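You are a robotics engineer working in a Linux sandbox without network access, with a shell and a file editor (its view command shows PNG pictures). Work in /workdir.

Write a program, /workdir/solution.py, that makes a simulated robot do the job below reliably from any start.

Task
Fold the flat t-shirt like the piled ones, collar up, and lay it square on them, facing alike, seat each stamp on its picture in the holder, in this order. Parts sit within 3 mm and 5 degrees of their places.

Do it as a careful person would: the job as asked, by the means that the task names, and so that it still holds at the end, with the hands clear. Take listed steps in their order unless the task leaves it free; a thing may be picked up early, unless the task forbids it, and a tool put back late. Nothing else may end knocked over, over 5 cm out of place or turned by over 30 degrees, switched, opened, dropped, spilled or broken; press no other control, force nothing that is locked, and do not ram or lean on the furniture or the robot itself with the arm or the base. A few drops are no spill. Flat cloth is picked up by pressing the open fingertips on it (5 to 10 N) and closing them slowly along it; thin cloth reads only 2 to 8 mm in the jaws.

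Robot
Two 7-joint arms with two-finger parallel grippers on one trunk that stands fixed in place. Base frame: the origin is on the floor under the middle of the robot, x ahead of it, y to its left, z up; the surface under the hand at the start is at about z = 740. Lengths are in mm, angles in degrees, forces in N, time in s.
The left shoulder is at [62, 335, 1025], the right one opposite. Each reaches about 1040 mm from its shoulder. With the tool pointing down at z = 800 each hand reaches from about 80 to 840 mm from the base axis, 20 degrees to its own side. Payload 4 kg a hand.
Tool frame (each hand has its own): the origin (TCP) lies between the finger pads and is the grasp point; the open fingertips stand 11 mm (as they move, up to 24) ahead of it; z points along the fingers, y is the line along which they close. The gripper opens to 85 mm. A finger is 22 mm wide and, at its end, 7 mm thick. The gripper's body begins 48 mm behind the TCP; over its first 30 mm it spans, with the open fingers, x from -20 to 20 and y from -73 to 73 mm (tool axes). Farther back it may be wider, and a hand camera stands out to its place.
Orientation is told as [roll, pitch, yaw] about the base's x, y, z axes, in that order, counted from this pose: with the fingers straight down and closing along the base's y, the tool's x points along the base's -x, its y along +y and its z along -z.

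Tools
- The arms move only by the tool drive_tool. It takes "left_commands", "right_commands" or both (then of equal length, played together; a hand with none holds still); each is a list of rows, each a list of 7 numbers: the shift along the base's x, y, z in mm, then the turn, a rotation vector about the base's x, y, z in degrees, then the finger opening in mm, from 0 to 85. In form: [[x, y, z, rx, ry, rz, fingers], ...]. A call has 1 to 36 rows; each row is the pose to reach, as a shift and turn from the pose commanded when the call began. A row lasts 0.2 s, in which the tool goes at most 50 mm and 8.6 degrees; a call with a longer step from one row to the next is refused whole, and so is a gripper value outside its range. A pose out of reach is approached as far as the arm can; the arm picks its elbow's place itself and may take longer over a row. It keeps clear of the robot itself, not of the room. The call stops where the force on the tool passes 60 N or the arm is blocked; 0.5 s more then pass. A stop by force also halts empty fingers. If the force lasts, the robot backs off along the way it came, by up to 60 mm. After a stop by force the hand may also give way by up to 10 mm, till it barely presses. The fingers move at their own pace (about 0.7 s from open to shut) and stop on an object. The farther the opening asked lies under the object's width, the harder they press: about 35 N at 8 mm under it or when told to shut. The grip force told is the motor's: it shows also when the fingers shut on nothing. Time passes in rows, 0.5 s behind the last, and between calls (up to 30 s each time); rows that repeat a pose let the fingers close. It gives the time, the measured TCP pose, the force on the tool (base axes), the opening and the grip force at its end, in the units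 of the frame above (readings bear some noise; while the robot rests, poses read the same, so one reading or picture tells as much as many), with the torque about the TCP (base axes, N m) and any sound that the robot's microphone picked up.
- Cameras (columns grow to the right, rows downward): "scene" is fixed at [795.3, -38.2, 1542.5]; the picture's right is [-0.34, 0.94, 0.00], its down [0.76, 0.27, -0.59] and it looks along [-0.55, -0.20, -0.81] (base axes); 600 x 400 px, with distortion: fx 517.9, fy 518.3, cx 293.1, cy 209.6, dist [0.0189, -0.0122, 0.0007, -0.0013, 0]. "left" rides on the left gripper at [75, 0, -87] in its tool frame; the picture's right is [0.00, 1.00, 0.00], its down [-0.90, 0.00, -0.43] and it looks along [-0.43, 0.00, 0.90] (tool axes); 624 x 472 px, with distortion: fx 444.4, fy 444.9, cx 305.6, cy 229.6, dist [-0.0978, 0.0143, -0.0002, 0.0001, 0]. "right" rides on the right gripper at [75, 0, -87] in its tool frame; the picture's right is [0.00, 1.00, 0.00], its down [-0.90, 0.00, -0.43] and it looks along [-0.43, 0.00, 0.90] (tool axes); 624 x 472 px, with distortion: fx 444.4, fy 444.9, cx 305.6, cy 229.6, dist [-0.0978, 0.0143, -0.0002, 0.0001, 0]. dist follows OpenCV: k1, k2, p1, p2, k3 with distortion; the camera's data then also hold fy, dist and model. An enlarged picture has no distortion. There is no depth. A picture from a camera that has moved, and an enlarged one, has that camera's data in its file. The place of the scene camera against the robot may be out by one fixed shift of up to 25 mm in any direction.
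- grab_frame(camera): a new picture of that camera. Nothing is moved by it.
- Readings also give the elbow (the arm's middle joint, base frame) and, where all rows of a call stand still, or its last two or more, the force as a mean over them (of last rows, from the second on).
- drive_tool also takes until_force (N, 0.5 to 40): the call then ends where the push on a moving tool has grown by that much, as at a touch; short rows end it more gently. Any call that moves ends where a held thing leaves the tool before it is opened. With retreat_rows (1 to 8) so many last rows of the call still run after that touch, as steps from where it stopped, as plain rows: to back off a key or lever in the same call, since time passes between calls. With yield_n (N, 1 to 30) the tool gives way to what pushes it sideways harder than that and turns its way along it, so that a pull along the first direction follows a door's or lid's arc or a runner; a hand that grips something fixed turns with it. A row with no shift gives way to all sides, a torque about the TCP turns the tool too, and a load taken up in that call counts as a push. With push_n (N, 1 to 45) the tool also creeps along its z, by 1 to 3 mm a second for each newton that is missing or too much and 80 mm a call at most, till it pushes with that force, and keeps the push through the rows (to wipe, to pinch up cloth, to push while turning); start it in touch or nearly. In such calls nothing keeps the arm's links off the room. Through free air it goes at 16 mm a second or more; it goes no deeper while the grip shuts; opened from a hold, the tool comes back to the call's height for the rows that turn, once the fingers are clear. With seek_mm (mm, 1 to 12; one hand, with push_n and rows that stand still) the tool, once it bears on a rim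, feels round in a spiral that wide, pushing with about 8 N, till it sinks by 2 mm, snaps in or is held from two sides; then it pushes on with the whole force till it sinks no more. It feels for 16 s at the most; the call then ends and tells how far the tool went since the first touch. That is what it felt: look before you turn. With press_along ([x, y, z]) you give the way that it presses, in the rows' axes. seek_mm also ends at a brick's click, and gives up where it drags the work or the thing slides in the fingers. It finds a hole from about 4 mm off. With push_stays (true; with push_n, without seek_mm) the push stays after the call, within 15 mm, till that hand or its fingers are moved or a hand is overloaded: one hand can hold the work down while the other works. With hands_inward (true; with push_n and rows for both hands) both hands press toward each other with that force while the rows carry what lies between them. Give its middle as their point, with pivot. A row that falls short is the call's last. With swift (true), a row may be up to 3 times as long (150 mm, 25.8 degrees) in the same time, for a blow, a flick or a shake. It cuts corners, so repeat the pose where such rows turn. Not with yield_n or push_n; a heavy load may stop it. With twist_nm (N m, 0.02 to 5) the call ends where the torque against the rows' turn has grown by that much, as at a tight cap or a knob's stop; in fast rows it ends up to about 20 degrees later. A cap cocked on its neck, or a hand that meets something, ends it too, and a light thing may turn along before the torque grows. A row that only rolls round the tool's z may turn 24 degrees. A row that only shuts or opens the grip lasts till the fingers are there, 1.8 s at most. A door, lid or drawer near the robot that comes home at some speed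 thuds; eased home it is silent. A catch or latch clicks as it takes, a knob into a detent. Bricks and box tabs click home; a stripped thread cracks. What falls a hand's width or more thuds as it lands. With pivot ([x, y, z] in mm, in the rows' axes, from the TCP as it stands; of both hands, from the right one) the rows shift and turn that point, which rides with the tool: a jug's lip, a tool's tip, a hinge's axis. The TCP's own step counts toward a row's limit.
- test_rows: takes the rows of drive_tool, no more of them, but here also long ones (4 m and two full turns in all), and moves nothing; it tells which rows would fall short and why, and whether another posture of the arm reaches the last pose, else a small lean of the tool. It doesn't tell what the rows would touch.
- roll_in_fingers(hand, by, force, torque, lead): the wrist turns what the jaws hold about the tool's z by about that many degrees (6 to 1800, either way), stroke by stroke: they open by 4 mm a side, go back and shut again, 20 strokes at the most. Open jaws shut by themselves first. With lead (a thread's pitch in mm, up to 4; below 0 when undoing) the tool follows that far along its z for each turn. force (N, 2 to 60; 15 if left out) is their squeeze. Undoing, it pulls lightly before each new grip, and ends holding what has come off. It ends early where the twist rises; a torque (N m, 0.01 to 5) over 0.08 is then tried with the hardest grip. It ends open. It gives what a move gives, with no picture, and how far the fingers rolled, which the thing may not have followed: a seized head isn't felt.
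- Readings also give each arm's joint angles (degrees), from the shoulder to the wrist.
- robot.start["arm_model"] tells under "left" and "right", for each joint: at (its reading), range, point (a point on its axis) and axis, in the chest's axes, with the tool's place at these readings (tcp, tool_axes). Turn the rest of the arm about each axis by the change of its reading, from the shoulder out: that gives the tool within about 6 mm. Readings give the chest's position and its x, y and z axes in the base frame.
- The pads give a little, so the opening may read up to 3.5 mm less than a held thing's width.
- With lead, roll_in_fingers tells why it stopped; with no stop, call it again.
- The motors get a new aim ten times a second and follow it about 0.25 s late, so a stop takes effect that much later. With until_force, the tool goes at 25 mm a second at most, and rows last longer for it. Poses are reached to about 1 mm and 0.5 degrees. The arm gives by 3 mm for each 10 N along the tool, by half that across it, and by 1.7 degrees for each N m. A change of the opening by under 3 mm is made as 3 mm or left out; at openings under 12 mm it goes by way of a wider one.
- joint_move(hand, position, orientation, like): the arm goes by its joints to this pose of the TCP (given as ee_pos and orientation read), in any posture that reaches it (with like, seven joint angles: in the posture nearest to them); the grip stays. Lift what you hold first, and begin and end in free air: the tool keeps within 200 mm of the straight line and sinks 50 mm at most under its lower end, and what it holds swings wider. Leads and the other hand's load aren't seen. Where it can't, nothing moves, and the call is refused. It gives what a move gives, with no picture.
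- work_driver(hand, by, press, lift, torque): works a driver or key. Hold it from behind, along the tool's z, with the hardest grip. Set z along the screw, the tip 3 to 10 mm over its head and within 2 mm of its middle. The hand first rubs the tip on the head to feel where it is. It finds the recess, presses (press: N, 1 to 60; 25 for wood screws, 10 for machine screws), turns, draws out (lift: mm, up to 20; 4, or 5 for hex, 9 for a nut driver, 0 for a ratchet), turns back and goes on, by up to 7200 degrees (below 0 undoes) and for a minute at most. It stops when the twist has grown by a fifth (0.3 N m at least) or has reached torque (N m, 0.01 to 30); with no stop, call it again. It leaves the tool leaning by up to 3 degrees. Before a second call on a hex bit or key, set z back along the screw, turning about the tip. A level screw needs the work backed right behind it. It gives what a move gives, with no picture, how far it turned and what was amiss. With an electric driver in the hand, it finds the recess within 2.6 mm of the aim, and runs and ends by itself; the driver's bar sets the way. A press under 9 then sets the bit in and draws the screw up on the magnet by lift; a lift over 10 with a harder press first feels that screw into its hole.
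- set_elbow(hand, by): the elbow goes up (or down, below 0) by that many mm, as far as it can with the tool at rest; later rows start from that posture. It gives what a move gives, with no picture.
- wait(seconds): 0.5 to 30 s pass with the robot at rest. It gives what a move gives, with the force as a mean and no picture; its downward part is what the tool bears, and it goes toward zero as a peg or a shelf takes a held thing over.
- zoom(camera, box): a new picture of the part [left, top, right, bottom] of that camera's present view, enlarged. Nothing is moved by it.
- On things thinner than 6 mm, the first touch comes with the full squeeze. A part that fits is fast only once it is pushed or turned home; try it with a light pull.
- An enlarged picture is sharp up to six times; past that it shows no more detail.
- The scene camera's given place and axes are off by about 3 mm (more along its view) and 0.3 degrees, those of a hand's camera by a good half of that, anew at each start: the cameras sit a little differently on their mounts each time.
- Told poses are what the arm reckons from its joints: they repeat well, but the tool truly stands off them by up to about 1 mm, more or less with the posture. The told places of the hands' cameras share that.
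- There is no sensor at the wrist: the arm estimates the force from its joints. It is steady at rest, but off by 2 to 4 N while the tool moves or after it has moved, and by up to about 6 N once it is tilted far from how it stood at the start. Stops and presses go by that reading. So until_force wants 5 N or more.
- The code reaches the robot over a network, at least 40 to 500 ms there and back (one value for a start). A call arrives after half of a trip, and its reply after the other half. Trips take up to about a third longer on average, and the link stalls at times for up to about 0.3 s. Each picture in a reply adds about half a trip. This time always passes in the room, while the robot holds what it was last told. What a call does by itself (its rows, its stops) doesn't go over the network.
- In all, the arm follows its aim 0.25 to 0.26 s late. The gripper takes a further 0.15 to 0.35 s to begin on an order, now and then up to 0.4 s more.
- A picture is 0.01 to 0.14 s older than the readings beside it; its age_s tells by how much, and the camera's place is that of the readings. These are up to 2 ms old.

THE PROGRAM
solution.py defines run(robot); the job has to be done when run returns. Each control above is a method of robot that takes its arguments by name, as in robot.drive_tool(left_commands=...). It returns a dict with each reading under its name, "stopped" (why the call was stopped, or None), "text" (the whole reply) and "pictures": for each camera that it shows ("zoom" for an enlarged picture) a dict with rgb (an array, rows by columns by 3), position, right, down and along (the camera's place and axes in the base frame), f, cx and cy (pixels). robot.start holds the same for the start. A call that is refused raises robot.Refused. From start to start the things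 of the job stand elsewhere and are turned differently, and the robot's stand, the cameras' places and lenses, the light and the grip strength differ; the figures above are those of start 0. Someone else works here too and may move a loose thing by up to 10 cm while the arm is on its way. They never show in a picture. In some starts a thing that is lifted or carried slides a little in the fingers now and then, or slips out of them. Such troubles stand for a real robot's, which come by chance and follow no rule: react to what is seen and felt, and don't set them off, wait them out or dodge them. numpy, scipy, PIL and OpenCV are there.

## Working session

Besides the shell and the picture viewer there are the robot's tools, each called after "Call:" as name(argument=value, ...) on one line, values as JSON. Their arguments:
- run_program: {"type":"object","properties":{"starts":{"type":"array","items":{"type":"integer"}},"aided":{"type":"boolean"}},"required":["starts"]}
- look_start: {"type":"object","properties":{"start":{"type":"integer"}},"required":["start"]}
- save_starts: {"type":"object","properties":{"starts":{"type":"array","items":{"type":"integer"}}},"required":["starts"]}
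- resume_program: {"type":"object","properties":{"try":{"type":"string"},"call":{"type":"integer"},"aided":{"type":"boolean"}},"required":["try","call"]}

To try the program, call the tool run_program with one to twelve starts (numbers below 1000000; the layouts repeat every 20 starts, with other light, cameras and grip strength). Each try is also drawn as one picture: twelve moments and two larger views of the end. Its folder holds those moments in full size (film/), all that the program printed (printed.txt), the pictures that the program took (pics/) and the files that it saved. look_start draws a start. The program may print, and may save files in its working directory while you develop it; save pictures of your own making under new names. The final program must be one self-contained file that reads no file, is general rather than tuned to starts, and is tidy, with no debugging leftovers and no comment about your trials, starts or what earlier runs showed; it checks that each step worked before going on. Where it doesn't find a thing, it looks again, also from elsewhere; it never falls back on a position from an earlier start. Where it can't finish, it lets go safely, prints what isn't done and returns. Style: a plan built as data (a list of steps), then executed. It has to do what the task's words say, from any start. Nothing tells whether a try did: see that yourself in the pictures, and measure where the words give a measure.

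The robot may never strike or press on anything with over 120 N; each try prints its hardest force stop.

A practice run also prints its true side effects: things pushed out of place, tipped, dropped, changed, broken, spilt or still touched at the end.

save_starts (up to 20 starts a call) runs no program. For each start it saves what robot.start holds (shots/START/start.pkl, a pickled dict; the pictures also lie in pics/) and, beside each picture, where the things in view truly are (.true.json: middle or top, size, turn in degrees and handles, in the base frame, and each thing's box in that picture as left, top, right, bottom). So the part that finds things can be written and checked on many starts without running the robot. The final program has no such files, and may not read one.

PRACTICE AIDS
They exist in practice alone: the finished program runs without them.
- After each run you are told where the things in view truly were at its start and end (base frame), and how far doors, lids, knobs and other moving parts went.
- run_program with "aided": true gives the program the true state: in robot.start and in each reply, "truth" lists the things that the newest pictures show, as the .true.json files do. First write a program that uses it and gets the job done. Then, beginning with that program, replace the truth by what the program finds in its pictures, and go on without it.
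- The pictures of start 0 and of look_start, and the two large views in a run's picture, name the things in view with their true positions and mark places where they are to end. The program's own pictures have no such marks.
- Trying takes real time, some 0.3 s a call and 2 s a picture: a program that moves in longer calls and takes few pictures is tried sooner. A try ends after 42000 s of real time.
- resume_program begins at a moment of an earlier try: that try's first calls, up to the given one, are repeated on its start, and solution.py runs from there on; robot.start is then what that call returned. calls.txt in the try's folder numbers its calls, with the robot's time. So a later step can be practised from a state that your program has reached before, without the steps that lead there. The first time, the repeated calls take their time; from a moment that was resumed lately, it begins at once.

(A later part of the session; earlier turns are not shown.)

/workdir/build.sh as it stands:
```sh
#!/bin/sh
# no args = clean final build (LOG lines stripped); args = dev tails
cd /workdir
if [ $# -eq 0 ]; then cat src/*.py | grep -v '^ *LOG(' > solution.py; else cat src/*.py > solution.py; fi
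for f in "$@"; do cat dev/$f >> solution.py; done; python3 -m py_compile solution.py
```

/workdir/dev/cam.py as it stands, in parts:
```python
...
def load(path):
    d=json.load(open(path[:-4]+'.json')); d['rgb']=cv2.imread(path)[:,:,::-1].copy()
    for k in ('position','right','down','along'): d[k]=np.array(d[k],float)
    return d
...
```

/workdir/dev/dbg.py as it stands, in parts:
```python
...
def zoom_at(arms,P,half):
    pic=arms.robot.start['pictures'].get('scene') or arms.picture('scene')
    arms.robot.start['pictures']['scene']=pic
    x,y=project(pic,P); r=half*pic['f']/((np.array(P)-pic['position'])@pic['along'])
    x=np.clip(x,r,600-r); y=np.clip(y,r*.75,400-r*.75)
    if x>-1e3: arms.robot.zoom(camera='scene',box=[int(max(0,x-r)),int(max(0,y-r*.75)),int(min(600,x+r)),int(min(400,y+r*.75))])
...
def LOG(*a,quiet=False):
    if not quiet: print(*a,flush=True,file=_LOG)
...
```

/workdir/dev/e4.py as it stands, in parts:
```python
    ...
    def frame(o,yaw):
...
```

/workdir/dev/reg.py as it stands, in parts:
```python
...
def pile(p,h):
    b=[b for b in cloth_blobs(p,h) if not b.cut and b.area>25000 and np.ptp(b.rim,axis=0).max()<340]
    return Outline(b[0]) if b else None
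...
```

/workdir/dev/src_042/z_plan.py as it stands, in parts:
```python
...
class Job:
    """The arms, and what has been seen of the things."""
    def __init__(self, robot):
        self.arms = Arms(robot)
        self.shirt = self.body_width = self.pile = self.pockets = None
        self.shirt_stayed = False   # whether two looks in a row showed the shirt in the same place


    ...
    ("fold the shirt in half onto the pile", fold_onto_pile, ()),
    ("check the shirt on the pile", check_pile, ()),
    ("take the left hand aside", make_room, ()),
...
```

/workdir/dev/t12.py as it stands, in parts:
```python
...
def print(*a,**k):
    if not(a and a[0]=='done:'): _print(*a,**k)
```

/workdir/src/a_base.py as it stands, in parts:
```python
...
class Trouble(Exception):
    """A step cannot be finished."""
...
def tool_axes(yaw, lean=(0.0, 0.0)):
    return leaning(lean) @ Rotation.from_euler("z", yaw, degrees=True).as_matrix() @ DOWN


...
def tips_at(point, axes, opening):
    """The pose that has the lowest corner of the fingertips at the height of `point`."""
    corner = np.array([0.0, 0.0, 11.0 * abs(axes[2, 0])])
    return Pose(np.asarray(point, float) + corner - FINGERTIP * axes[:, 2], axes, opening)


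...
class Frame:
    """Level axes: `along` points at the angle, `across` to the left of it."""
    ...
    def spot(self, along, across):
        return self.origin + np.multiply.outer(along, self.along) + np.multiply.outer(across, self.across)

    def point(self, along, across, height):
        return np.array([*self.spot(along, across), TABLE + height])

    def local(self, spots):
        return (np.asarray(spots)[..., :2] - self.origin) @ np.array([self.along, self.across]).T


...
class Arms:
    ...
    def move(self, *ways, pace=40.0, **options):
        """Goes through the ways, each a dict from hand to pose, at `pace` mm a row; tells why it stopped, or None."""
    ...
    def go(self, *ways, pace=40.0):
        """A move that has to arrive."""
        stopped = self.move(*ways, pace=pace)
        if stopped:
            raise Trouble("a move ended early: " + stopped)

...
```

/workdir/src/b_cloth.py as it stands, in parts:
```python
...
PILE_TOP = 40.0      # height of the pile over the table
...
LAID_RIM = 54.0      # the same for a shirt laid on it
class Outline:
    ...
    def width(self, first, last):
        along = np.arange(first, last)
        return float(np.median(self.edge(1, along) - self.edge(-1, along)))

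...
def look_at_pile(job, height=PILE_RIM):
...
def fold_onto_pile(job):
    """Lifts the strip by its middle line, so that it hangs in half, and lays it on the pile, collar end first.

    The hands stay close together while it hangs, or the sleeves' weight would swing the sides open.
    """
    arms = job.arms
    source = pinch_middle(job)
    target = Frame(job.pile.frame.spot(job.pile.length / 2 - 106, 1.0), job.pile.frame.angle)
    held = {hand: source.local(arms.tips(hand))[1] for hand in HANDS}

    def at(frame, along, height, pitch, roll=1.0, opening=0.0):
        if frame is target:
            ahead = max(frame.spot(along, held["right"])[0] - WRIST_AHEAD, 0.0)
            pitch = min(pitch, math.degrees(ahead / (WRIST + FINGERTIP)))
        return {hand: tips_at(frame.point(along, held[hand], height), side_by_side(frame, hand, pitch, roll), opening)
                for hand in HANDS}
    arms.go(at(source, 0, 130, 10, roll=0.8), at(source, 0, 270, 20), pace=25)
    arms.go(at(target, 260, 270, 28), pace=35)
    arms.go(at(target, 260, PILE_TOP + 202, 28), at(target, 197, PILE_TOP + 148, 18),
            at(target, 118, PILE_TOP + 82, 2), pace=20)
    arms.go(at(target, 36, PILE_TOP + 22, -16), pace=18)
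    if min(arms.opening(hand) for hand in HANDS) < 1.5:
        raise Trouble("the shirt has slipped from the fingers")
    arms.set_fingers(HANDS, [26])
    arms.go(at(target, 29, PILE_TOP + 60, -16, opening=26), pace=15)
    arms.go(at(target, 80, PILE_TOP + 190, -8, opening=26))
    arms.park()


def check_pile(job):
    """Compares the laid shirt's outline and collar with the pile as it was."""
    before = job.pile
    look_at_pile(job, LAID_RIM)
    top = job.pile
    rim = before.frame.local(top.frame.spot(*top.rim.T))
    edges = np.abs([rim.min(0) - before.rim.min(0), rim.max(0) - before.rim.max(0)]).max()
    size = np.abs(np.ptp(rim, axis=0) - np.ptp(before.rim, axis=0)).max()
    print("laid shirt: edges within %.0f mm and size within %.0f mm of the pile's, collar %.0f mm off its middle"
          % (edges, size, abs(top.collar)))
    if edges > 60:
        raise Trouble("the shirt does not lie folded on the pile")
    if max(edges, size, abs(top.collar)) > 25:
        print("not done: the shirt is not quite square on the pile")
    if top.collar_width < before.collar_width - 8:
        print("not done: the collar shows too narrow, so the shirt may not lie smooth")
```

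```bash
cd /workdir && python3 - <<'EOF'
import sys,pickle; sys.path.insert(0,'dev')
exec(open('src/a_base.py').read()+open('src/b_cloth.py').read())
C=pickle.load(open('dev/reg.pkl','rb'))
for d in ('runs/043_start312','runs/039_start285','runs/043_start315','runs/045_start301','runs/039_start288'):
    c,B,T=C[d]; print(d,B.frame.origin.round(1),round(B.frame.angle,2),round(B.length),B.width(40,170),B.rim.min(0).round(),B.rim.max(0).round())
EOF
sed -n 48,62p runs/043_start312/calls.txt | cut -c1-140; echo; sed -n 48,62p runs/039_start285/calls.txt | cut -c1-140; cat dev/pat.py | head -30
```

```text
runs/043_start312 [ 254.  -363.5] -0.12 228 182.91566366545905 [ -1. -93.] [228.  93.]
runs/039_start285 [ 236.8 -335.5] -2.78 228 183.4514367390129 [ -1. -93.] [228.  93.]
runs/043_start315 [ 257.3 -407.2] 0.83 226 184.6075525849992 [ -1. -93.] [226.  93.]
runs/045_start301 [ 236.1 -340.9] 1.17 229 181.0893255666687 [ -1. -92.] [229.  92.]
runs/039_start288 [ 249.8 -338.3] -3.99 226 181.94378936091104 [ -1. -93.] [226.  91.]
48 139.2 s drive_tool
49 143.2 s drive_tool
50 145.6 s drive_tool
51 147.6 s drive_tool
52 149.3 s drive_tool
53 151.3 s drive_tool
54 156.9 s drive_tool
55 160.2 s drive_tool
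56 160.7 s grab_frame
57 164.0 s drive_tool
58 166.1 s drive_tool
59 166.7 s grab_frame
60 167.5 s zoom
61 170.1 s drive_tool
62 170.6 s grab_frame

48 120.0 s drive_tool
49 123.8 s drive_tool
50 125.8 s drive_tool
51 127.1 s drive_tool
52 128.4 s drive_tool
53 130.0 s drive_tool
54 135.5 s drive_tool
55 138.4 s drive_tool
56 138.7 s grab_frame
57 140.7 s drive_tool
58 142.6 s drive_tool
59 142.8 s grab_frame
60 143.2 s zoom
61 145.3 s drive_tool
62 145.5 s grab_frame

def fold_onto_pile(job):
    arms = job.arms
    source = pinch_middle(job)
    target = Frame(job.pile.frame.spot(job.pile.length / 2 - 105, 3.0), job.pile.frame.angle)
    held = {hand: source.local(arms.tips(hand))[1] for hand in HANDS}

    def at(frame, along, height, pitch, roll=1.0, opening=0.0, wider=0.0):
        return {hand: tips_at(frame.point(along, held[hand]+np.sign(held[hand])*wider, height), side_by_side(frame, hand, pitch, roll), opening)
                for hand in HANDS}
    arms.go(at(source, 0, 130, 10, roll=0.8), at(source, 0, 270, 20), pace=25)
    arms.go(at(target, 260, 270, 28), pace=35)
    arms.go(at(target, 260, PILE_TOP + 202, 28), at(target, 197, PILE_TOP + 148, 18),
            at(target, 118, PILE_TOP + 82, 2), pace=20)
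    arms.go(at(target, 36, PILE_TOP + 22, -16), pace=18)
    arms.set_fingers(HANDS, [26])
    arms.go(at(target, 29, PILE_TOP + 60, -16, opening=26), pace=15)
    def look(tag):
        arms.go(at(target, 29, PILE_TOP + 110, -16, opening=26))
        LOG(tag); _truth(job,job.pile.frame,'scene'); zoom_at(job.arms,np.array([*job.pile.middle,790.]),190)
    look('before')
    for wider,along in ((0,16),(24,16)):
        arms.go(at(target, along, PILE_TOP + 52, -16, opening=26, wider=wider))
        arms.move(at(target, along, PILE_TOP + 10, -16, opening=26, wider=wider), pace=6, until_force=8)
        arms.go(at(target, along, PILE_TOP + 60, -16, opening=26, wider=wider), pace=15)
        look('pat %d'%wider)
    arms.go(at(target, 80, PILE_TOP + 190, -8, opening=26))
    arms.park()
PLAN=[(n,fold_onto_pile if s.__name__=='fold_onto_pile' else s,a) for n,s,a in PLAN]
```

```bash
cd /workdir && cat > dev/t13.py <<'EOF'

import os
def run(robot):
    job=Job(robot); arms=job.arms
    n=int(os.getcwd().split('start')[-1]) if 'start' in os.getcwd() else 312
    F={312:Frame([254,-363.5],-0.12),285:Frame([236.8,-335.5],-2.78),315:Frame([257.3,-407.2],.83),301:Frame([236.1,-340.9],1.17),288:Frame([249.8,-338.3],-3.99)}[n]
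    class P: middle=F.spot(114,0)
    def look():
        job.pile=P; look_at_pile(job,LAID_RIM); T=job.pile
        rim=F.local(T.frame.spot(*T.rim.T)); k=rim[:,1].argmax(); print(n,'left most',rim[k].round(),'right',rim[:,1].min().round(),'len',rim[:,0].min().round(),rim[:,0].max().round())
        zoom_at(arms,np.array([*P.middle,790.]),190)
        return rim[k]
    u,v=look()
    ax=tool_axes(180+F.angle)
    at=lambda u,v,h:{'right':tips_at(F.point(u,v,h),ax,0.0)}
    for goal in (96,88):
        arms.go(at(u-12,v+25,150),at(u-12,v+25,28))
        print(arms.move(at(u-12,goal,28),pace=6),arms.readings['right_force'])
        zoom_at(arms,np.array([*P.middle,790.]),190)
        arms.go(at(u-12,goal+25,28),at(u-12,goal+25,150),pace=20)
        look()
EOF
./build.sh dbg.py t13.py
```

```text
(no output)
```

Call:
resume_program(try="043_start312", call=56, aided=true)

```text
start 312: the program ran to its end; ended at 192 s after 18 calls; force stops 0; side effects: none; picture: runs/046_start312/film.png
truly, at the start (base frame, mm): stamped yellow t-shirt middle [512.0, 135.0, 742.0], its own corners (two of the hem, then the upper outer ends) [[293.0, 317.0, 742.0], [270.0, -15.0, 742.0], [609.0, -125.0, 743.0], [644.0, 378.0, 743.0]], the middle of its top edge [714.0, 120.0, 742.0], 100% lying open; wooden coffee stamp middle [266.0, -190.0, 749.0], turned -83.0 degrees; wooden cup stamp middle [365.0, -167.0, 749.0], turned -83.0 degrees; wooden steam stamp middle [444.0, -188.0, 749.0], turned -105.0 degrees; folded yellow t-shirt middle [363.0, -362.0, 771.0], turned -90.0 degrees; folded yellow t-shirt middle [373.0, -359.0, 750.0], turned -93.0 degrees; blue stamp holder middle [560.0, -350.0, 747.0], turned -90.0 degrees
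truly, at the end (base frame, mm): stamped yellow t-shirt middle [348.0, -374.0, 796.0], its own corners (two of the hem, then the upper outer ends) [[459.0, -309.0, 786.0], [457.0, -423.0, 791.0], [375.0, -328.0, 801.0], [372.0, -419.0, 795.0]], the middle of its top edge [460.0, -384.0, 784.0], 25% lying open; wooden coffee stamp middle [266.0, -190.0, 749.0], turned -83.0 degrees; wooden cup stamp middle [365.0, -167.0, 749.0], turned -83.0 degrees; wooden steam stamp middle [444.0, -188.0, 749.0], turned -105.0 degrees; folded yellow t-shirt middle [356.0, -375.0, 771.0], turned -95.0 degrees; folded yellow t-shirt middle [366.0, -376.0, 750.0], turned -98.0 degrees; blue stamp holder middle [560.0, -350.0, 747.0], turned -90.0 degrees; brown ink cube middle [670.0, -400.0, 749.0], turned -90.0 degrees
312 left most [182. 112.] right -89.0 len -7.0 232.0
None [0.9, 0.9, 0.4]
312 left most [186.  92.] right -102.0 len -10.0 230.0
None [0.0, 2.8, 1.7]
312 left most [186.  83.] right -111.0 len -14.0 230.0
```

```bash
cd /workdir && ls runs/046_start312/pics | grep png | tr '\n' ' '; python3 - <<'EOF'
import cv2,glob,numpy as np
fs=sorted(glob.glob('runs/046_start312/pics/*.png'))
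z=[f for f in fs if 'zoom' in f][-5:]; r=[f for f in fs if 'right' in f][-3:]
t=[cv2.resize(cv2.imread(f),(400,300)) for f in z]+[cv2.resize(cv2.imread(f)[60:360,112:512],(400,300)) for f in r]
cv2.imwrite('dev/c.jpg',np.vstack([np.hstack(t[:4]),np.hstack(t[4:8])]))
EOF
```

```text
076_right.png 078_right.png 079_scene.png 080_zoom.png 083_zoom.png 087_right.png 088_zoom.png 092_zoom.png 095_right.png 096_zoom.png 
```

View /workdir/dev/c.jpg

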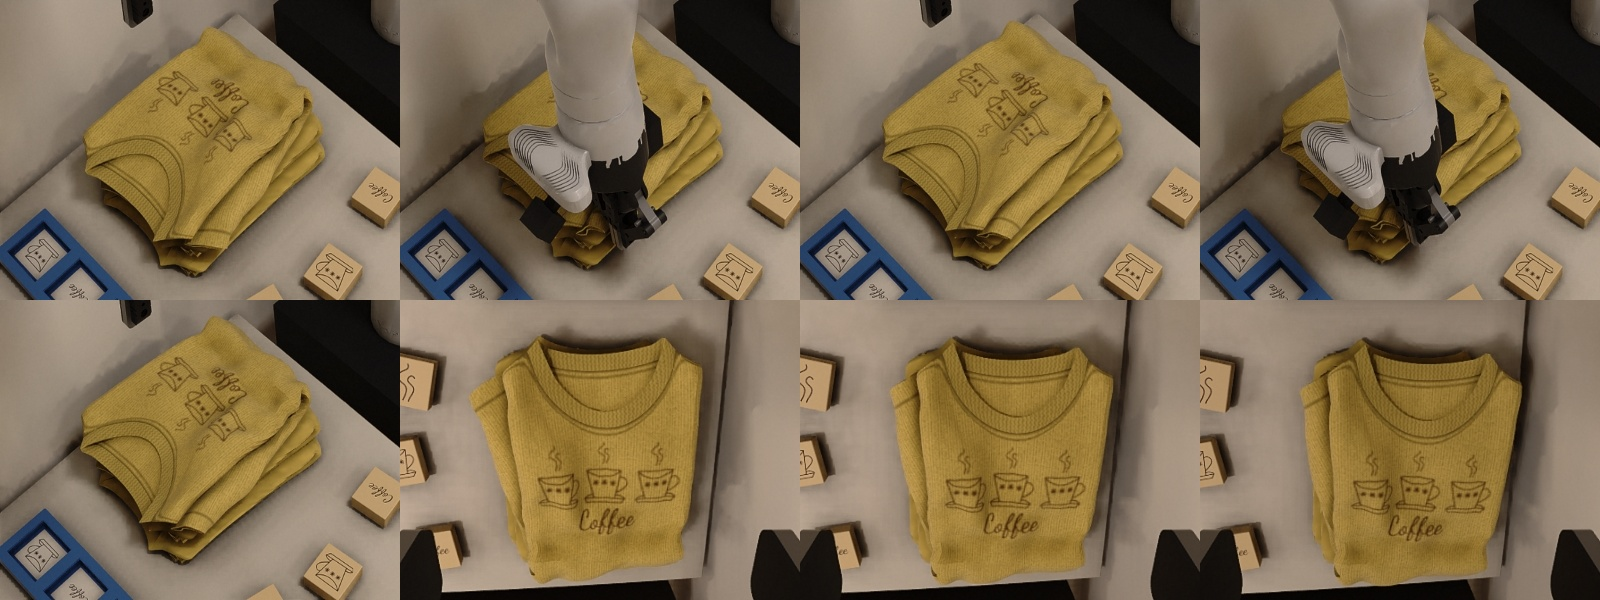

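```bash
cd /workdir && sed -i 's/,28)/,44)/g' dev/t13.py && ./build.sh dbg.py t13.py
```

```text
(no output)
```

Call:
resume_program(try="043_start312", call=56, aided=true)

```text
start 312: the program ran to its end; ended at 190 s after 18 calls; force stops 0; side effects: none; picture: runs/047_start312/film.png
truly, at the start (base frame, mm): stamped yellow t-shirt middle [512.0, 135.0, 742.0], its own corners (two of the hem, then the upper outer ends) [[293.0, 317.0, 742.0], [270.0, -15.0, 742.0], [609.0, -125.0, 743.0], [644.0, 378.0, 743.0]], the middle of its top edge [714.0, 120.0, 742.0], 100% lying open; wooden coffee stamp middle [266.0, -190.0, 749.0], turned -83.0 degrees; wooden cup stamp middle [365.0, -167.0, 749.0], turned -83.0 degrees; wooden steam stamp middle [444.0, -188.0, 749.0], turned -105.0 degrees; folded yellow t-shirt middle [363.0, -362.0, 771.0], turned -90.0 degrees; folded yellow t-shirt middle [373.0, -359.0, 750.0], turned -93.0 degrees; blue stamp holder middle [560.0, -350.0, 747.0], turned -90.0 degrees
truly, at the end (base frame, mm): stamped yellow t-shirt middle [356.0, -362.0, 796.0], its own corners (two of the hem, then the upper outer ends) [[460.0, -292.0, 788.0], [469.0, -400.0, 791.0], [379.0, -314.0, 802.0], [384.0, -404.0, 795.0]], the middle of its top edge [468.0, -362.0, 784.0], 25% lying open; wooden coffee stamp middle [266.0, -190.0, 749.0], turned -83.0 degrees; wooden cup stamp middle [365.0, -167.0, 749.0], turned -83.0 degrees; wooden steam stamp middle [444.0, -188.0, 749.0], turned -105.0 degrees; folded yellow t-shirt middle [363.0, -362.0, 771.0], turned -90.0 degrees; folded yellow t-shirt middle [373.0, -359.0, 750.0], turned -93.0 degrees; blue stamp holder middle [560.0, -350.0, 747.0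], turned -90.0 degrees; brown ink cube middle [670.0, -400.0, 749.0], turned -90.0 degrees
312 left most [181. 111.] right -89.0 len -7.0 232.0
None [0.5, 0.4, -0.1]
312 left most [188.  99.] right -89.0 len -7.0 232.0
None [-0.3, 1.7, 0.7]
312 left most [189.  94.] right -89.0 len -7.0 232.0
```

```bash
cd /workdir && cat > dev/pv.py <<'EOF'
import cv2,glob,sys,numpy as np
fs=sorted(glob.glob(f'runs/{sys.argv[1]}_*/pics/*.png'))
z=[f for f in fs if 'zoom' in f][-5:]; r=[f for f in fs if 'right' in f][-3:]
t=[cv2.resize(cv2.imread(f),(400,300)) for f in z[::2]]+[cv2.resize(cv2.imread(f)[60:360,112:512],(400,300)) for f in r]
cv2.imwrite('dev/c.jpg',np.vstack([np.hstack(t[:3]),np.hstack(t[3:6])]))
EOF
python3 dev/pv.py 047
```

```text
(no output)
```

View /workdir/dev/c.jpg

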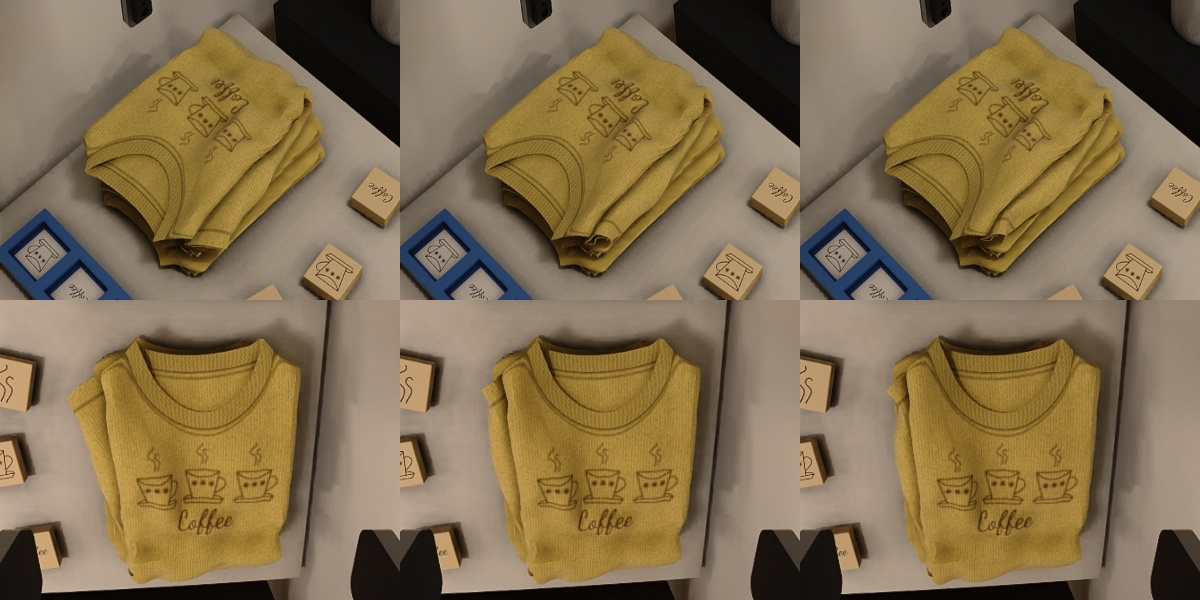

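```bash
cd /workdir && python3 - <<'EOF'
s=open('src/b_cloth.py').read()
old=s[s.index('def check_pile(job):'):]
new='''def look_at_laid(job):
    """The laid shirt's rim and the middle of its collar, in the frame of the pile under it."""
    look_at_pile(job, LAID_RIM)
    top, under = job.pile, job.pile_under.frame
    return under.local(top.frame.spot(*top.rim.T)), under.local(top.frame.spot(top.length, top.collar))


def tidy_edge(job):
    """Pushes the hem's left corner back in, if it has swung out; the fingertips pass just over the pile under it."""
    under = job.pile_under
    axes = tool_axes(180 + under.frame.angle)

    def at(along, across, height):
        return {"right": tips_at(under.frame.point(along, across, height), axes, 0.0)}
    for _ in range(3):
        rim, collar = look_at_laid(job)
        along, across = max(rim[rim[:, 0] > under.length / 2], key=lambda spot: spot[1])
        edge = under.rim[:, 1].max() + np.clip(collar[1], -15, 0)
        LOG("sticks out %.0f at %.0f, collar %.0f" % (across - edge, along, collar[1]))
        if not 10 < across - edge < 60:
            return
        job.arms.go(at(along - 8, across + 25, 150), at(along - 8, across + 25, PILE_TOP + 4))
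        job.arms.move(at(along - 8, edge - 4, PILE_TOP + 4), pace=6, until_force=8)
        job.arms.go(at(along - 8, across + 15, PILE_TOP + 4), at(along - 8, across + 15, 150), pace=20)


def check_pile(job):
    """Compares the laid shirt's outline and collar with the pile under it."""
    rim, _ = look_at_laid(job)
    top, under = job.pile, job.pile_under
    edges = np.abs([rim.min(0) - under.rim.min(0), rim.max(0) - under.rim.max(0)]).max()
    size = np.abs(np.ptp(rim, axis=0) - np.ptp(under.rim, axis=0)).max()
    print("laid shirt: edges within %.0f mm and size within %.0f mm of the pile's, collar %.0f mm off its middle"
          % (edges, size, abs(top.collar)))
    if edges > 60:
        raise Trouble("the shirt does not lie folded on the pile")
    if max(edges, size, abs(top.collar)) > 25:
        print("not done: the shirt is not quite square on the pile")
    if top.collar_width < under.collar_width - 3:
        print("not done: the collar shows too narrow, so the shirt may not lie smooth")
'''
s=s.replace(old,new)
s=s.replace('''    target = Frame(job.pile.frame.spot(job.pile.length / 2 - 106, 1.0), job.pile.frame.angle)
''','''    job.pile_under = job.pile
    target = Frame(job.pile.frame.spot(job.pile.length / 2 - 103, 3.0), job.pile.frame.angle)
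''')
open('src/b_cloth.py','w').write(s)
s=open('src/z_plan.py').read()
s=s.replace("self.shirt = self.body_width = self.pile = self.pockets = None","self.shirt = self.body_width = self.pile = self.pile_under = self.pockets = None")
s=s.replace('''    ("check the shirt on the pile"''','''    ("push in what sticks out", tidy_edge, ()),
    ("check the shirt on the pile"''')
open('src/z_plan.py','w').write(s)
EOF
python3 - <<'EOF'
import sys,pickle; sys.path.insert(0,'dev')
exec(open('src/a_base.py').read()+open('src/b_cloth.py').read())
C=pickle.load(open('dev/reg.pkl','rb'))
D={}
for d in ('runs/043_start312','runs/039_start285','runs/043_start315','runs/045_start301','runs/045_start305','runs/039_start288'):
    c,B,T=C[d]; D[int(d[-3:])]=(B.frame.origin.round(1).tolist(),round(B.frame.angle,2),round(B.length),[B.rim.min(0).round().tolist(),B.rim.max(0).round().tolist()],B.collar_width)
open('dev/t13.py','w').write('''
import os,types
D=%s
def run(robot):
    job=Job(robot); arms=job.arms
    o,a,L,rim,cw=D[int(os.getcwd().split('start')[-1])]; F=Frame(o,a)
    job.pile=job.pile_under=types.SimpleNamespace(frame=F,length=L,rim=np.array(rim),collar_width=cw,middle=F.spot(L/2,0))
    zoom_at(arms,np.array([*job.pile.middle,790.]),190)
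    tidy_edge(job); check_pile(job)
    zoom_at(arms,np.array([*job.pile_under.middle,790.]),190)
''' % str(D).replace('np.float64',''))
EOF
cat > dev/pv.py <<'EOF'
import cv2,glob,sys,numpy as np
rows=[]
for r in sys.argv[1:]:
    d=glob.glob(f'runs/{r}_*')[0]; fs=sorted(glob.glob(d+'/pics/*.png'))
    z=[f for f in fs if 'zoom' in f]; R=[f for f in fs if 'right' in f]
    rows.append(np.hstack([cv2.resize(cv2.imread(f),(373,280)) for f in (z[0],z[-1])]+[cv2.imread(f)[70:350,162:462] for f in (R[1],R[-1])]))
    print(d,[l.strip() for l in open(d+'/dbg.txt') if l.startswith('sticks')])
cv2.imwrite('dev/c.jpg',np.vstack(rows))
EOF
./build.sh dbg.py t13.py; for d in 045_start301 045_start305 043_start315; do echo $d $(grep -n zoom runs/$d/calls.txt | head -1); sed -n 52,60p runs/$d/calls.txt | awk '{printf "%s:%s ",$1,$4}'; echo; done
```

```text
045_start301 58:58 128.8 s zoom
52:drive_tool 53:drive_tool 54:grab_frame 55:drive_tool 56:drive_tool 57:grab_frame 58:zoom 59:drive_tool 60:grab_frame 
045_start305 60:60 131.9 s zoom
52:drive_tool 53:drive_tool 54:drive_tool 55:drive_tool 56:grab_frame 57:drive_tool 58:drive_tool 59:grab_frame 60:zoom 
043_start315 62:62 142.6 s zoom
52:drive_tool 53:drive_tool 54:drive_tool 55:drive_tool 56:drive_tool 57:drive_tool 58:grab_frame 59:drive_tool 60:drive_tool 
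```

Call:
resume_program(try="045_start301", call=54, aided=true)

```text
start 301: the program ran to its end; ended at 145 s after 17 calls; force stops 0; side effects: none; picture: runs/048_start301/film.png
truly, at the start (base frame, mm): stamped yellow t-shirt middle [474.0, 112.0, 742.0], its own corners (two of the hem, then the upper outer ends) [[244.0, 281.0, 742.0], [241.0, -52.0, 742.0], [587.0, -141.0, 743.0], [591.0, 363.0, 743.0]], the middle of its top edge [677.0, 110.0, 742.0], 100% lying open; wooden coffee stamp middle [253.0, -170.0, 749.0], turned -78.0 degrees; wooden cup stamp middle [351.0, -132.0, 749.0], turned -97.0 degrees; wooden steam stamp middle [457.0, -132.0, 749.0], turned -97.0 degrees; folded yellow t-shirt middle [344.0, -342.0, 771.0], turned -89.0 degrees; folded yellow t-shirt middle [354.0, -338.0, 750.0], turned -92.0 degrees; blue stamp holder middle [560.0, -350.0, 747.0], turned -90.0 degrees; brown ink cube middle [670.0, -400.0, 749.0], turned -90.0 degrees
truly, at the end (base frame, mm): stamped yellow t-shirt middle [344.0, -337.0, 795.0], its own corners (two of the hem, then the upper outer ends) [[449.0, -279.0, 792.0], [452.0, -395.0, 788.0], [393.0, -303.0, 793.0], [389.0, -371.0, 788.0]], the middle of its top edge [454.0, -333.0, 784.0], 27% lying open; wooden coffee stamp middle [253.0, -170.0, 749.0], turned -78.0 degrees; wooden cup stamp middle [351.0, -132.0, 749.0], turned -97.0 degrees; wooden steam stamp middle [457.0, -132.0, 749.0], turned -97.0 degrees; folded yellow t-shirt middle [344.0, -342.0, 771.0], turned -89.0 degrees; folded yellow t-shirt middle [354.0, -338.0, 750.0], turned -92.0 degrees; blue stamp holder middle [560.0, -350.0, 747.0], turned -90.0 degrees
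laid shirt: edges within 6 mm and size within 12 mm of the pile's, collar 1 mm off its middle
```

Call:
resume_program(try="045_start305", call=56, aided=true)

```text
start 305: the program ran to its end; ended at 139 s after 12 calls; force stops 0; side effects: none; picture: runs/049_start305/film.png
truly, at the start (base frame, mm): stamped yellow t-shirt middle [481.0, 70.0, 742.0], its own corners (two of the hem, then the upper outer ends) [[250.0, 237.0, 742.0], [250.0, -96.0, 742.0], [596.0, -182.0, 743.0], [596.0, 322.0, 743.0]], the middle of its top edge [684.0, 70.0, 742.0], 100% lying open; wooden coffee stamp middle [275.0, -162.0, 749.0], turned -122.0 degrees; wooden cup stamp middle [366.0, -188.0, 749.0], turned -78.0 degrees; wooden steam stamp middle [437.0, -157.0, 749.0], turned -69.0 degrees; blue stamp holder middle [560.0, -350.0, 747.0], turned -90.0 degrees; brown ink cube middle [670.0, -400.0, 749.0], turned -90.0 degrees; folded yellow t-shirt middle [346.0, -345.0, 771.0], turned -92.0 degrees; folded yellow t-shirt middle [356.0, -344.0, 750.0], turned -95.0 degrees
truly, at the end (base frame, mm): stamped yellow t-shirt middle [343.0, -349.0, 796.0], its own corners (two of the hem, then the upper outer ends) [[434.0, -259.0, 792.0], [411.0, -388.0, 802.0], [402.0, -337.0, 795.0], [384.0, -383.0, 797.0]], the middle of its top edge [458.0, -355.0, 783.0], 26% lying open; wooden coffee stamp middle [275.0, -162.0, 749.0], turned -122.0 degrees; wooden cup stamp middle [366.0, -188.0, 749.0], turned -78.0 degrees; wooden steam stamp middle [437.0, -157.0, 749.0], turned -69.0 degrees; folded yellow t-shirt middle [346.0, -345.0, 771.0], turned -92.0 degrees; folded yellow t-shirt middle [356.0, -344.0, 750.0], turned -95.0 degrees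; blue stamp holder middle [560.0, -350.0, 747.0], turned -90.0 degrees
laid shirt: edges within 13 mm and size within 22 mm of the pile's, collar 9 mm off its middle
```

Call:
resume_program(try="043_start315", call=58, aided=true)

```text
start 315: the program ran to its end; ended at 167 s after 20 calls; force stops 0; side effects: none; picture: runs/050_start315/film.png
truly, at the start (base frame, mm): stamped yellow t-shirt middle [465.0, 82.0, 742.0], its own corners (two of the hem, then the upper outer ends) [[219.0, 226.0, 742.0], [250.0, -105.0, 742.0], [601.0, -159.0, 743.0], [556.0, 343.0, 743.0]], the middle of its top edge [667.0, 100.0, 742.0], 100% lying open; wooden coffee stamp middle [256.0, -214.0, 749.0], turned -87.0 degrees; wooden cup stamp middle [361.0, -210.0, 749.0], turned -103.0 degrees; wooden steam stamp middle [461.0, -181.0, 749.0], turned -89.0 degrees; folded yellow t-shirt middle [365.0, -405.0, 771.0], turned -89.0 degrees; blue stamp holder middle [560.0, -400.0, 747.0], turned -90.0 degrees; folded yellow t-shirt middle [375.0, -400.0, 750.0], turned -91.0 degrees; brown ink cube middle [670.0, -450.0, 749.0], turned -90.0 degrees
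truly, at the end (base frame, mm): stamped yellow t-shirt middle [362.0, -410.0, 797.0], its own corners (two of the hem, then the upper outer ends) [[462.0, -350.0, 783.0], [466.0, -432.0, 791.0], [397.0, -373.0, 794.0], [406.0, -451.0, 791.0]], the middle of its top edge [475.0, -422.0, 786.0], 24% lying open; wooden coffee stamp middle [256.0, -214.0, 749.0], turned -87.0 degrees; wooden cup stamp middle [361.0, -210.0, 749.0], turned -103.0 degrees; wooden steam stamp middle [461.0, -181.0, 749.0], turned -89.0 degrees; folded yellow t-shirt middle [365.0, -405.0, 771.0], turned -89.0 degrees; folded yellow t-shirt middle [375.0, -400.0, 750.0], turned -91.0 degrees; blue stamp holder middle [560.0, -400.0, 747.0], turned -90.0 degrees; brown ink cube middle [670.0, -450.0, 749.0], turned -90.0 degrees
laid shirt: edges within 12 mm and size within 14 mm of the pile's, collar 14 mm off its middle
```

Call:
resume_program(try="039_start285", call=56, aided=true)

```text
start 285: the program ran to its end; ended at 171 s after 20 calls; force stops 0; side effects: none; picture: runs/051_start285/film.png
truly, at the start (base frame, mm): stamped yellow t-shirt middle [481.0, 70.0, 742.0], its own corners (two of the hem, then the upper outer ends) [[250.0, 237.0, 742.0], [250.0, -96.0, 742.0], [596.0, -182.0, 743.0], [596.0, 322.0, 743.0]], the middle of its top edge [684.0, 70.0, 742.0], 100% lying open; wooden coffee stamp middle [275.0, -162.0, 749.0], turned -122.0 degrees; wooden cup stamp middle [366.0, -188.0, 749.0], turned -78.0 degrees; wooden steam stamp middle [437.0, -157.0, 749.0], turned -69.0 degrees; folded yellow t-shirt middle [346.0, -345.0, 771.0], turned -92.0 degrees; folded yellow t-shirt middle [356.0, -344.0, 750.0], turned -95.0 degrees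; blue stamp holder middle [560.0, -350.0, 747.0], turned -90.0 degrees; brown ink cube middle [670.0, -400.0, 749.0], turned -90.0 degrees
truly, at the end (base frame, mm): stamped yellow t-shirt middle [338.0, -346.0, 795.0], its own corners (two of the hem, then the upper outer ends) [[445.0, -280.0, 793.0], [442.0, -388.0, 788.0], [375.0, -311.0, 790.0], [364.0, -399.0, 791.0]], the middle of its top edge [448.0, -362.0, 784.0], 25% lying open; wooden coffee stamp middle [275.0, -162.0, 749.0], turned -122.0 degrees; wooden cup stamp middle [366.0, -188.0, 749.0], turned -78.0 degrees; wooden steam stamp middle [437.0, -157.0, 749.0], turned -69.0 degrees; folded yellow t-shirt middle [343.0, -351.0, 771.0], turned -96.0 degrees; folded yellow t-shirt middle [353.0, -352.0, 750.0], turned -98.0 degrees; blue stamp holder middle [560.0, -350.0, 747.0], turned -90.0 degrees; brown ink cube middle [670.0, -400.0, 749.0], turned -90.0 degrees
laid shirt: edges within 14 mm and size within 20 mm of the pile's, collar 5 mm off its middle
```

```bash
cd /workdir && python3 dev/pv.py 048 049 050 051
```

```text
runs/048_start301 ['sticks out 15 at 171, collar 9', 'sticks out 11 at 191, collar 8', 'sticks out 5 at 197, collar 6']
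runs/049_start305 ['sticks out 14 at 149, collar -5', 'sticks out 8 at 182, collar -6']
runs/050_start315 ['sticks out 17 at 179, collar -20', 'sticks out 14 at 195, collar -22', 'sticks out 14 at 199, collar -22']
runs/051_start285 ['sticks out 19 at 167, collar 2', 'sticks out 10 at 180, collar -6', 'sticks out 11 at 140, collar -12']
```

View /workdir/dev/c.jpg

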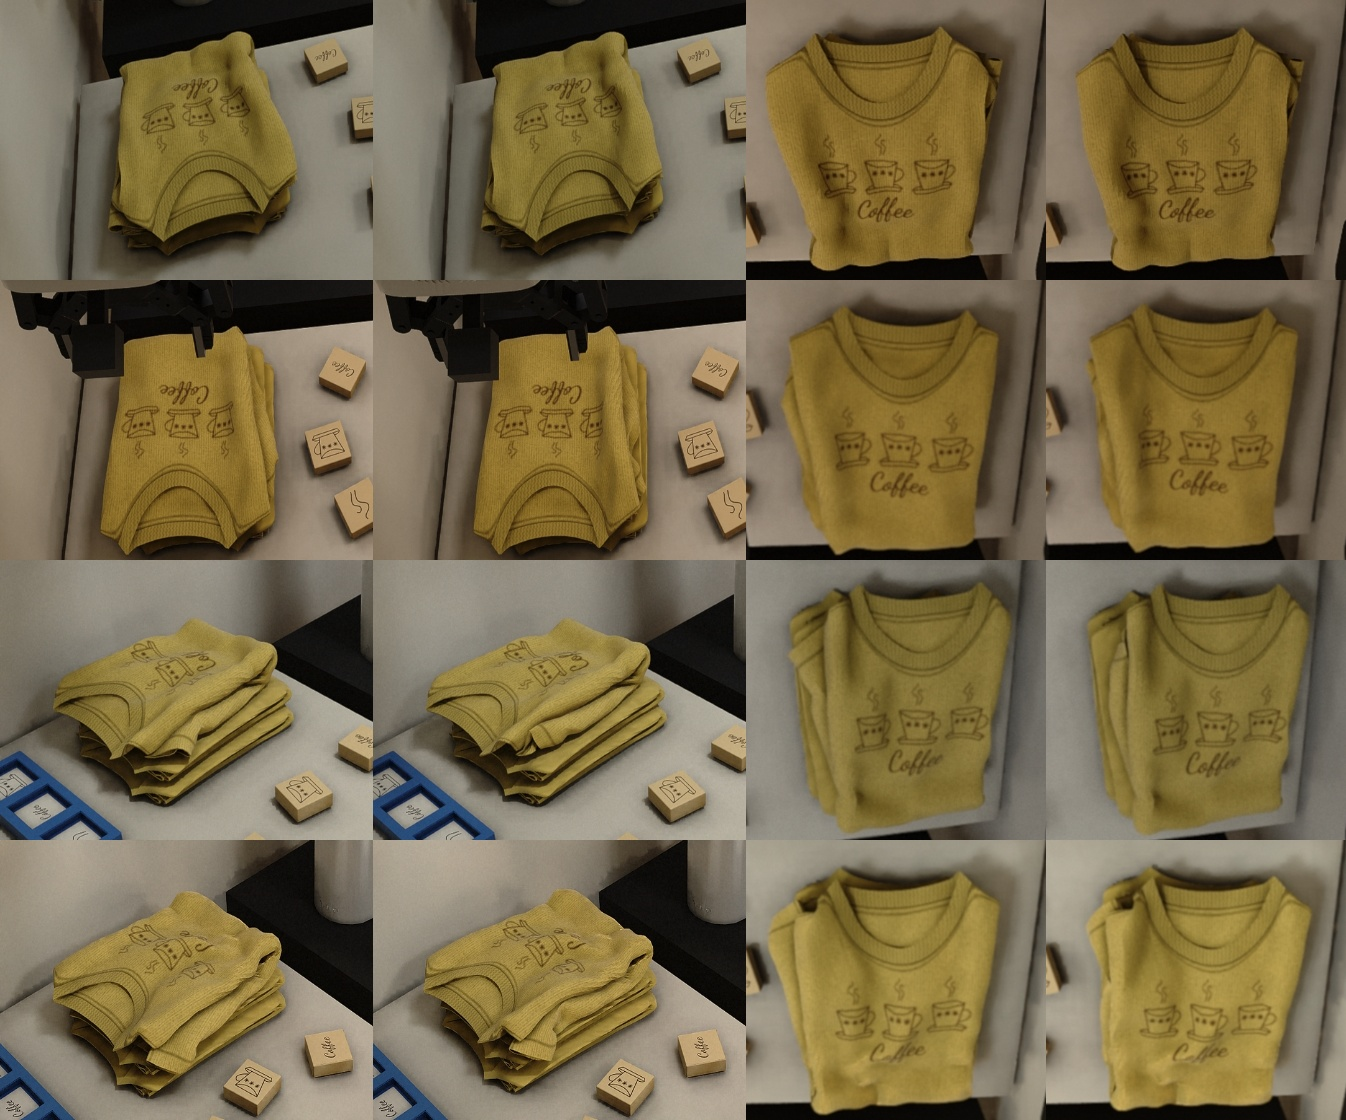

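```bash
cd /workdir && python3 - <<'EOF'
s=open('src/b_cloth.py').read()
s=s.replace("np.clip(collar[1], -15, 0)","np.clip(collar[1], -6, 0)")
s=s.replace("""    for _ in range(3):
        rim, collar = look_at_laid(job)""","""    for _ in range(2):
        rim, collar = look_at_laid(job)""")
s=s.replace("PILE_TOP + 4)","PILE_TOP + 5)")
open('src/b_cloth.py','w').write(s)
EOF
cat dev/t11.py | head -30; grep -h -i "truth" runs/038_*/dbg.txt | head -5 | cut -c1-250
```

```text
import os as _os
def _variant(job):
    s=int(_os.getcwd().split('start')[-1])
    n=VARIANTS.get(s,DEFAULT); LOG('variant',s,n)
    for k,v in KINDS.get(n,{}).items():
        if isinstance(v,dict): globals()[k].update(v)
        else: globals()[k]=v
def _truth(job,frame,cam):
    r=job.arms.robot.grab_frame(camera=cam)
    for t in r.get('truth',[]):
        if 'stamped' in t['name']: LOG('TRUTH top',t['top_z'],'corners',*[(*frame.local(c).round().astype(int).tolist(),int(c[2]-740)) for c in t['own_corners']+[t['neck']]])
def _strip(job):
    s=job.shirt; a=np.arange(30,380)
    LOG('STRIP collar %.0f'%s.collar,*['%.0f/%.0f'%(np.median(s.edge(1,np.arange(u-15,u+15)))-s.collar,np.median(s.edge(-1,np.arange(u-15,u+15)))-s.collar) for u in (40,220,370)])
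def _eval(job):
    _truth(job,job.F,'scene')
    zoom_at(job.arms,np.array([*job.pile.middle,790.]),190)
def _before(job):
    job.F=job.pile.frame
def _hook(arms,name,rows,o):
    if name=='fold_onto_pile' and arms.asked['left']==0 and arms.tips('left')[2]>960:
        zoom_at(arms,(arms.tips('left')+arms.tips('right'))/2+[0,0,-60],260)
HOOK[0]=_hook
PLAN=[("v",_variant,())]+PLAN[:3]+[("s",_strip,())]+PLAN[3:4]+[("b",_before,())]+PLAN[4:5]+[("e",_eval,())]
_print=print
def print(*a,**k):
    if not(a and a[0]=='done:'): _print(*a,**k)
TRUTH top 824.0 corners (215, 21, 47) (206, -18, 56) (165, 48, 56) (143, -44, 51) (219, -11, 50)
TRUTH top 823.0 corners (199, 37, 45) (221, -36, 48) (123, 40, 65) (118, -61, 52) (207, -7, 48)
TRUTH top 827.0 corners (203, 46, 45) (208, -20, 51) (139, 46, 55) (148, -44, 51) (216, 2, 45)
TRUTH top 823.0 corners (212, 61, 41) (205, -37, 50) (139, 54, 56) (141, -31, 53) (218, -10, 44)
TRUTH top 817.0 corners (209, 24, 47) (200, -25, 52) (169, 47, 62) (146, -9, 50) (213, -21, 44)
```

```bash
cd /workdir && ./build.sh && awk 'length>120{print FILENAME": "FNR": "length}' solution.py; grep -n "LOG\|TUNE\|SCORES" solution.py; python3 -m pyflakes solution.py 2>&1 | head; wc -l solution.py; cp solution.py dev/clean_052.txt; rm -rf dev/src_052; cp -r src dev/src_052; sed -n '/^def look_at_laid/,/^# ---/p' solution.py
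```

```text
python3.13: No module named pyflakes
1235 solution.py
def look_at_laid(job):
    """The laid shirt's rim and the middle of its collar, in the frame of the pile under it."""
    look_at_pile(job, LAID_RIM)
    top, under = job.pile, job.pile_under.frame
    return under.local(top.frame.spot(*top.rim.T)), under.local(top.frame.spot(top.length, top.collar))


def tidy_edge(job):
    """Pushes the hem's left corner back in, if it has swung out; the fingertips pass just over the pile under it."""
    under = job.pile_under
    axes = tool_axes(180 + under.frame.angle)

    def at(along, across, height):
        return {"right": tips_at(under.frame.point(along, across, height), axes, 0.0)}
    for _ in range(2):
        rim, collar = look_at_laid(job)
        along, across = max(rim[rim[:, 0] > under.length / 2], key=lambda spot: spot[1])
        edge = under.rim[:, 1].max() + np.clip(collar[1], -6, 0)
        if not 10 < across - edge < 60:
            return
        job.arms.go(at(along - 8, across + 25, 150), at(along - 8, across + 25, PILE_TOP + 5))
        job.arms.move(at(along - 8, edge - 4, PILE_TOP + 5), pace=6, until_force=8)
        job.arms.go(at(along - 8, across + 15, PILE_TOP + 5), at(along - 8, across + 15, 150), pace=20)


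def check_pile(job):
    """Compares the laid shirt's outline and collar with the pile under it."""
    rim, _ = look_at_laid(job)
    top, under = job.pile, job.pile_under
    edges = np.abs([rim.min(0) - under.rim.min(0), rim.max(0) - under.rim.max(0)]).max()
    size = np.abs(np.ptp(rim, axis=0) - np.ptp(under.rim, axis=0)).max()
    print("laid shirt: edges within %.0f mm and size within %.0f mm of the pile's, collar %.0f mm off its middle"
          % (edges, size, abs(top.collar)))
    if edges > 60:
        raise Trouble("the shirt does not lie folded on the pile")
    if max(edges, size, abs(top.collar)) > 25:
        print("not done: the shirt is not quite square on the pile")
    if top.collar_width < under.collar_width - 3:
        print("not done: the collar shows too narrow, so the shirt may not lie smooth")


# ---------------------------------------------------------------- seeing stamps
```

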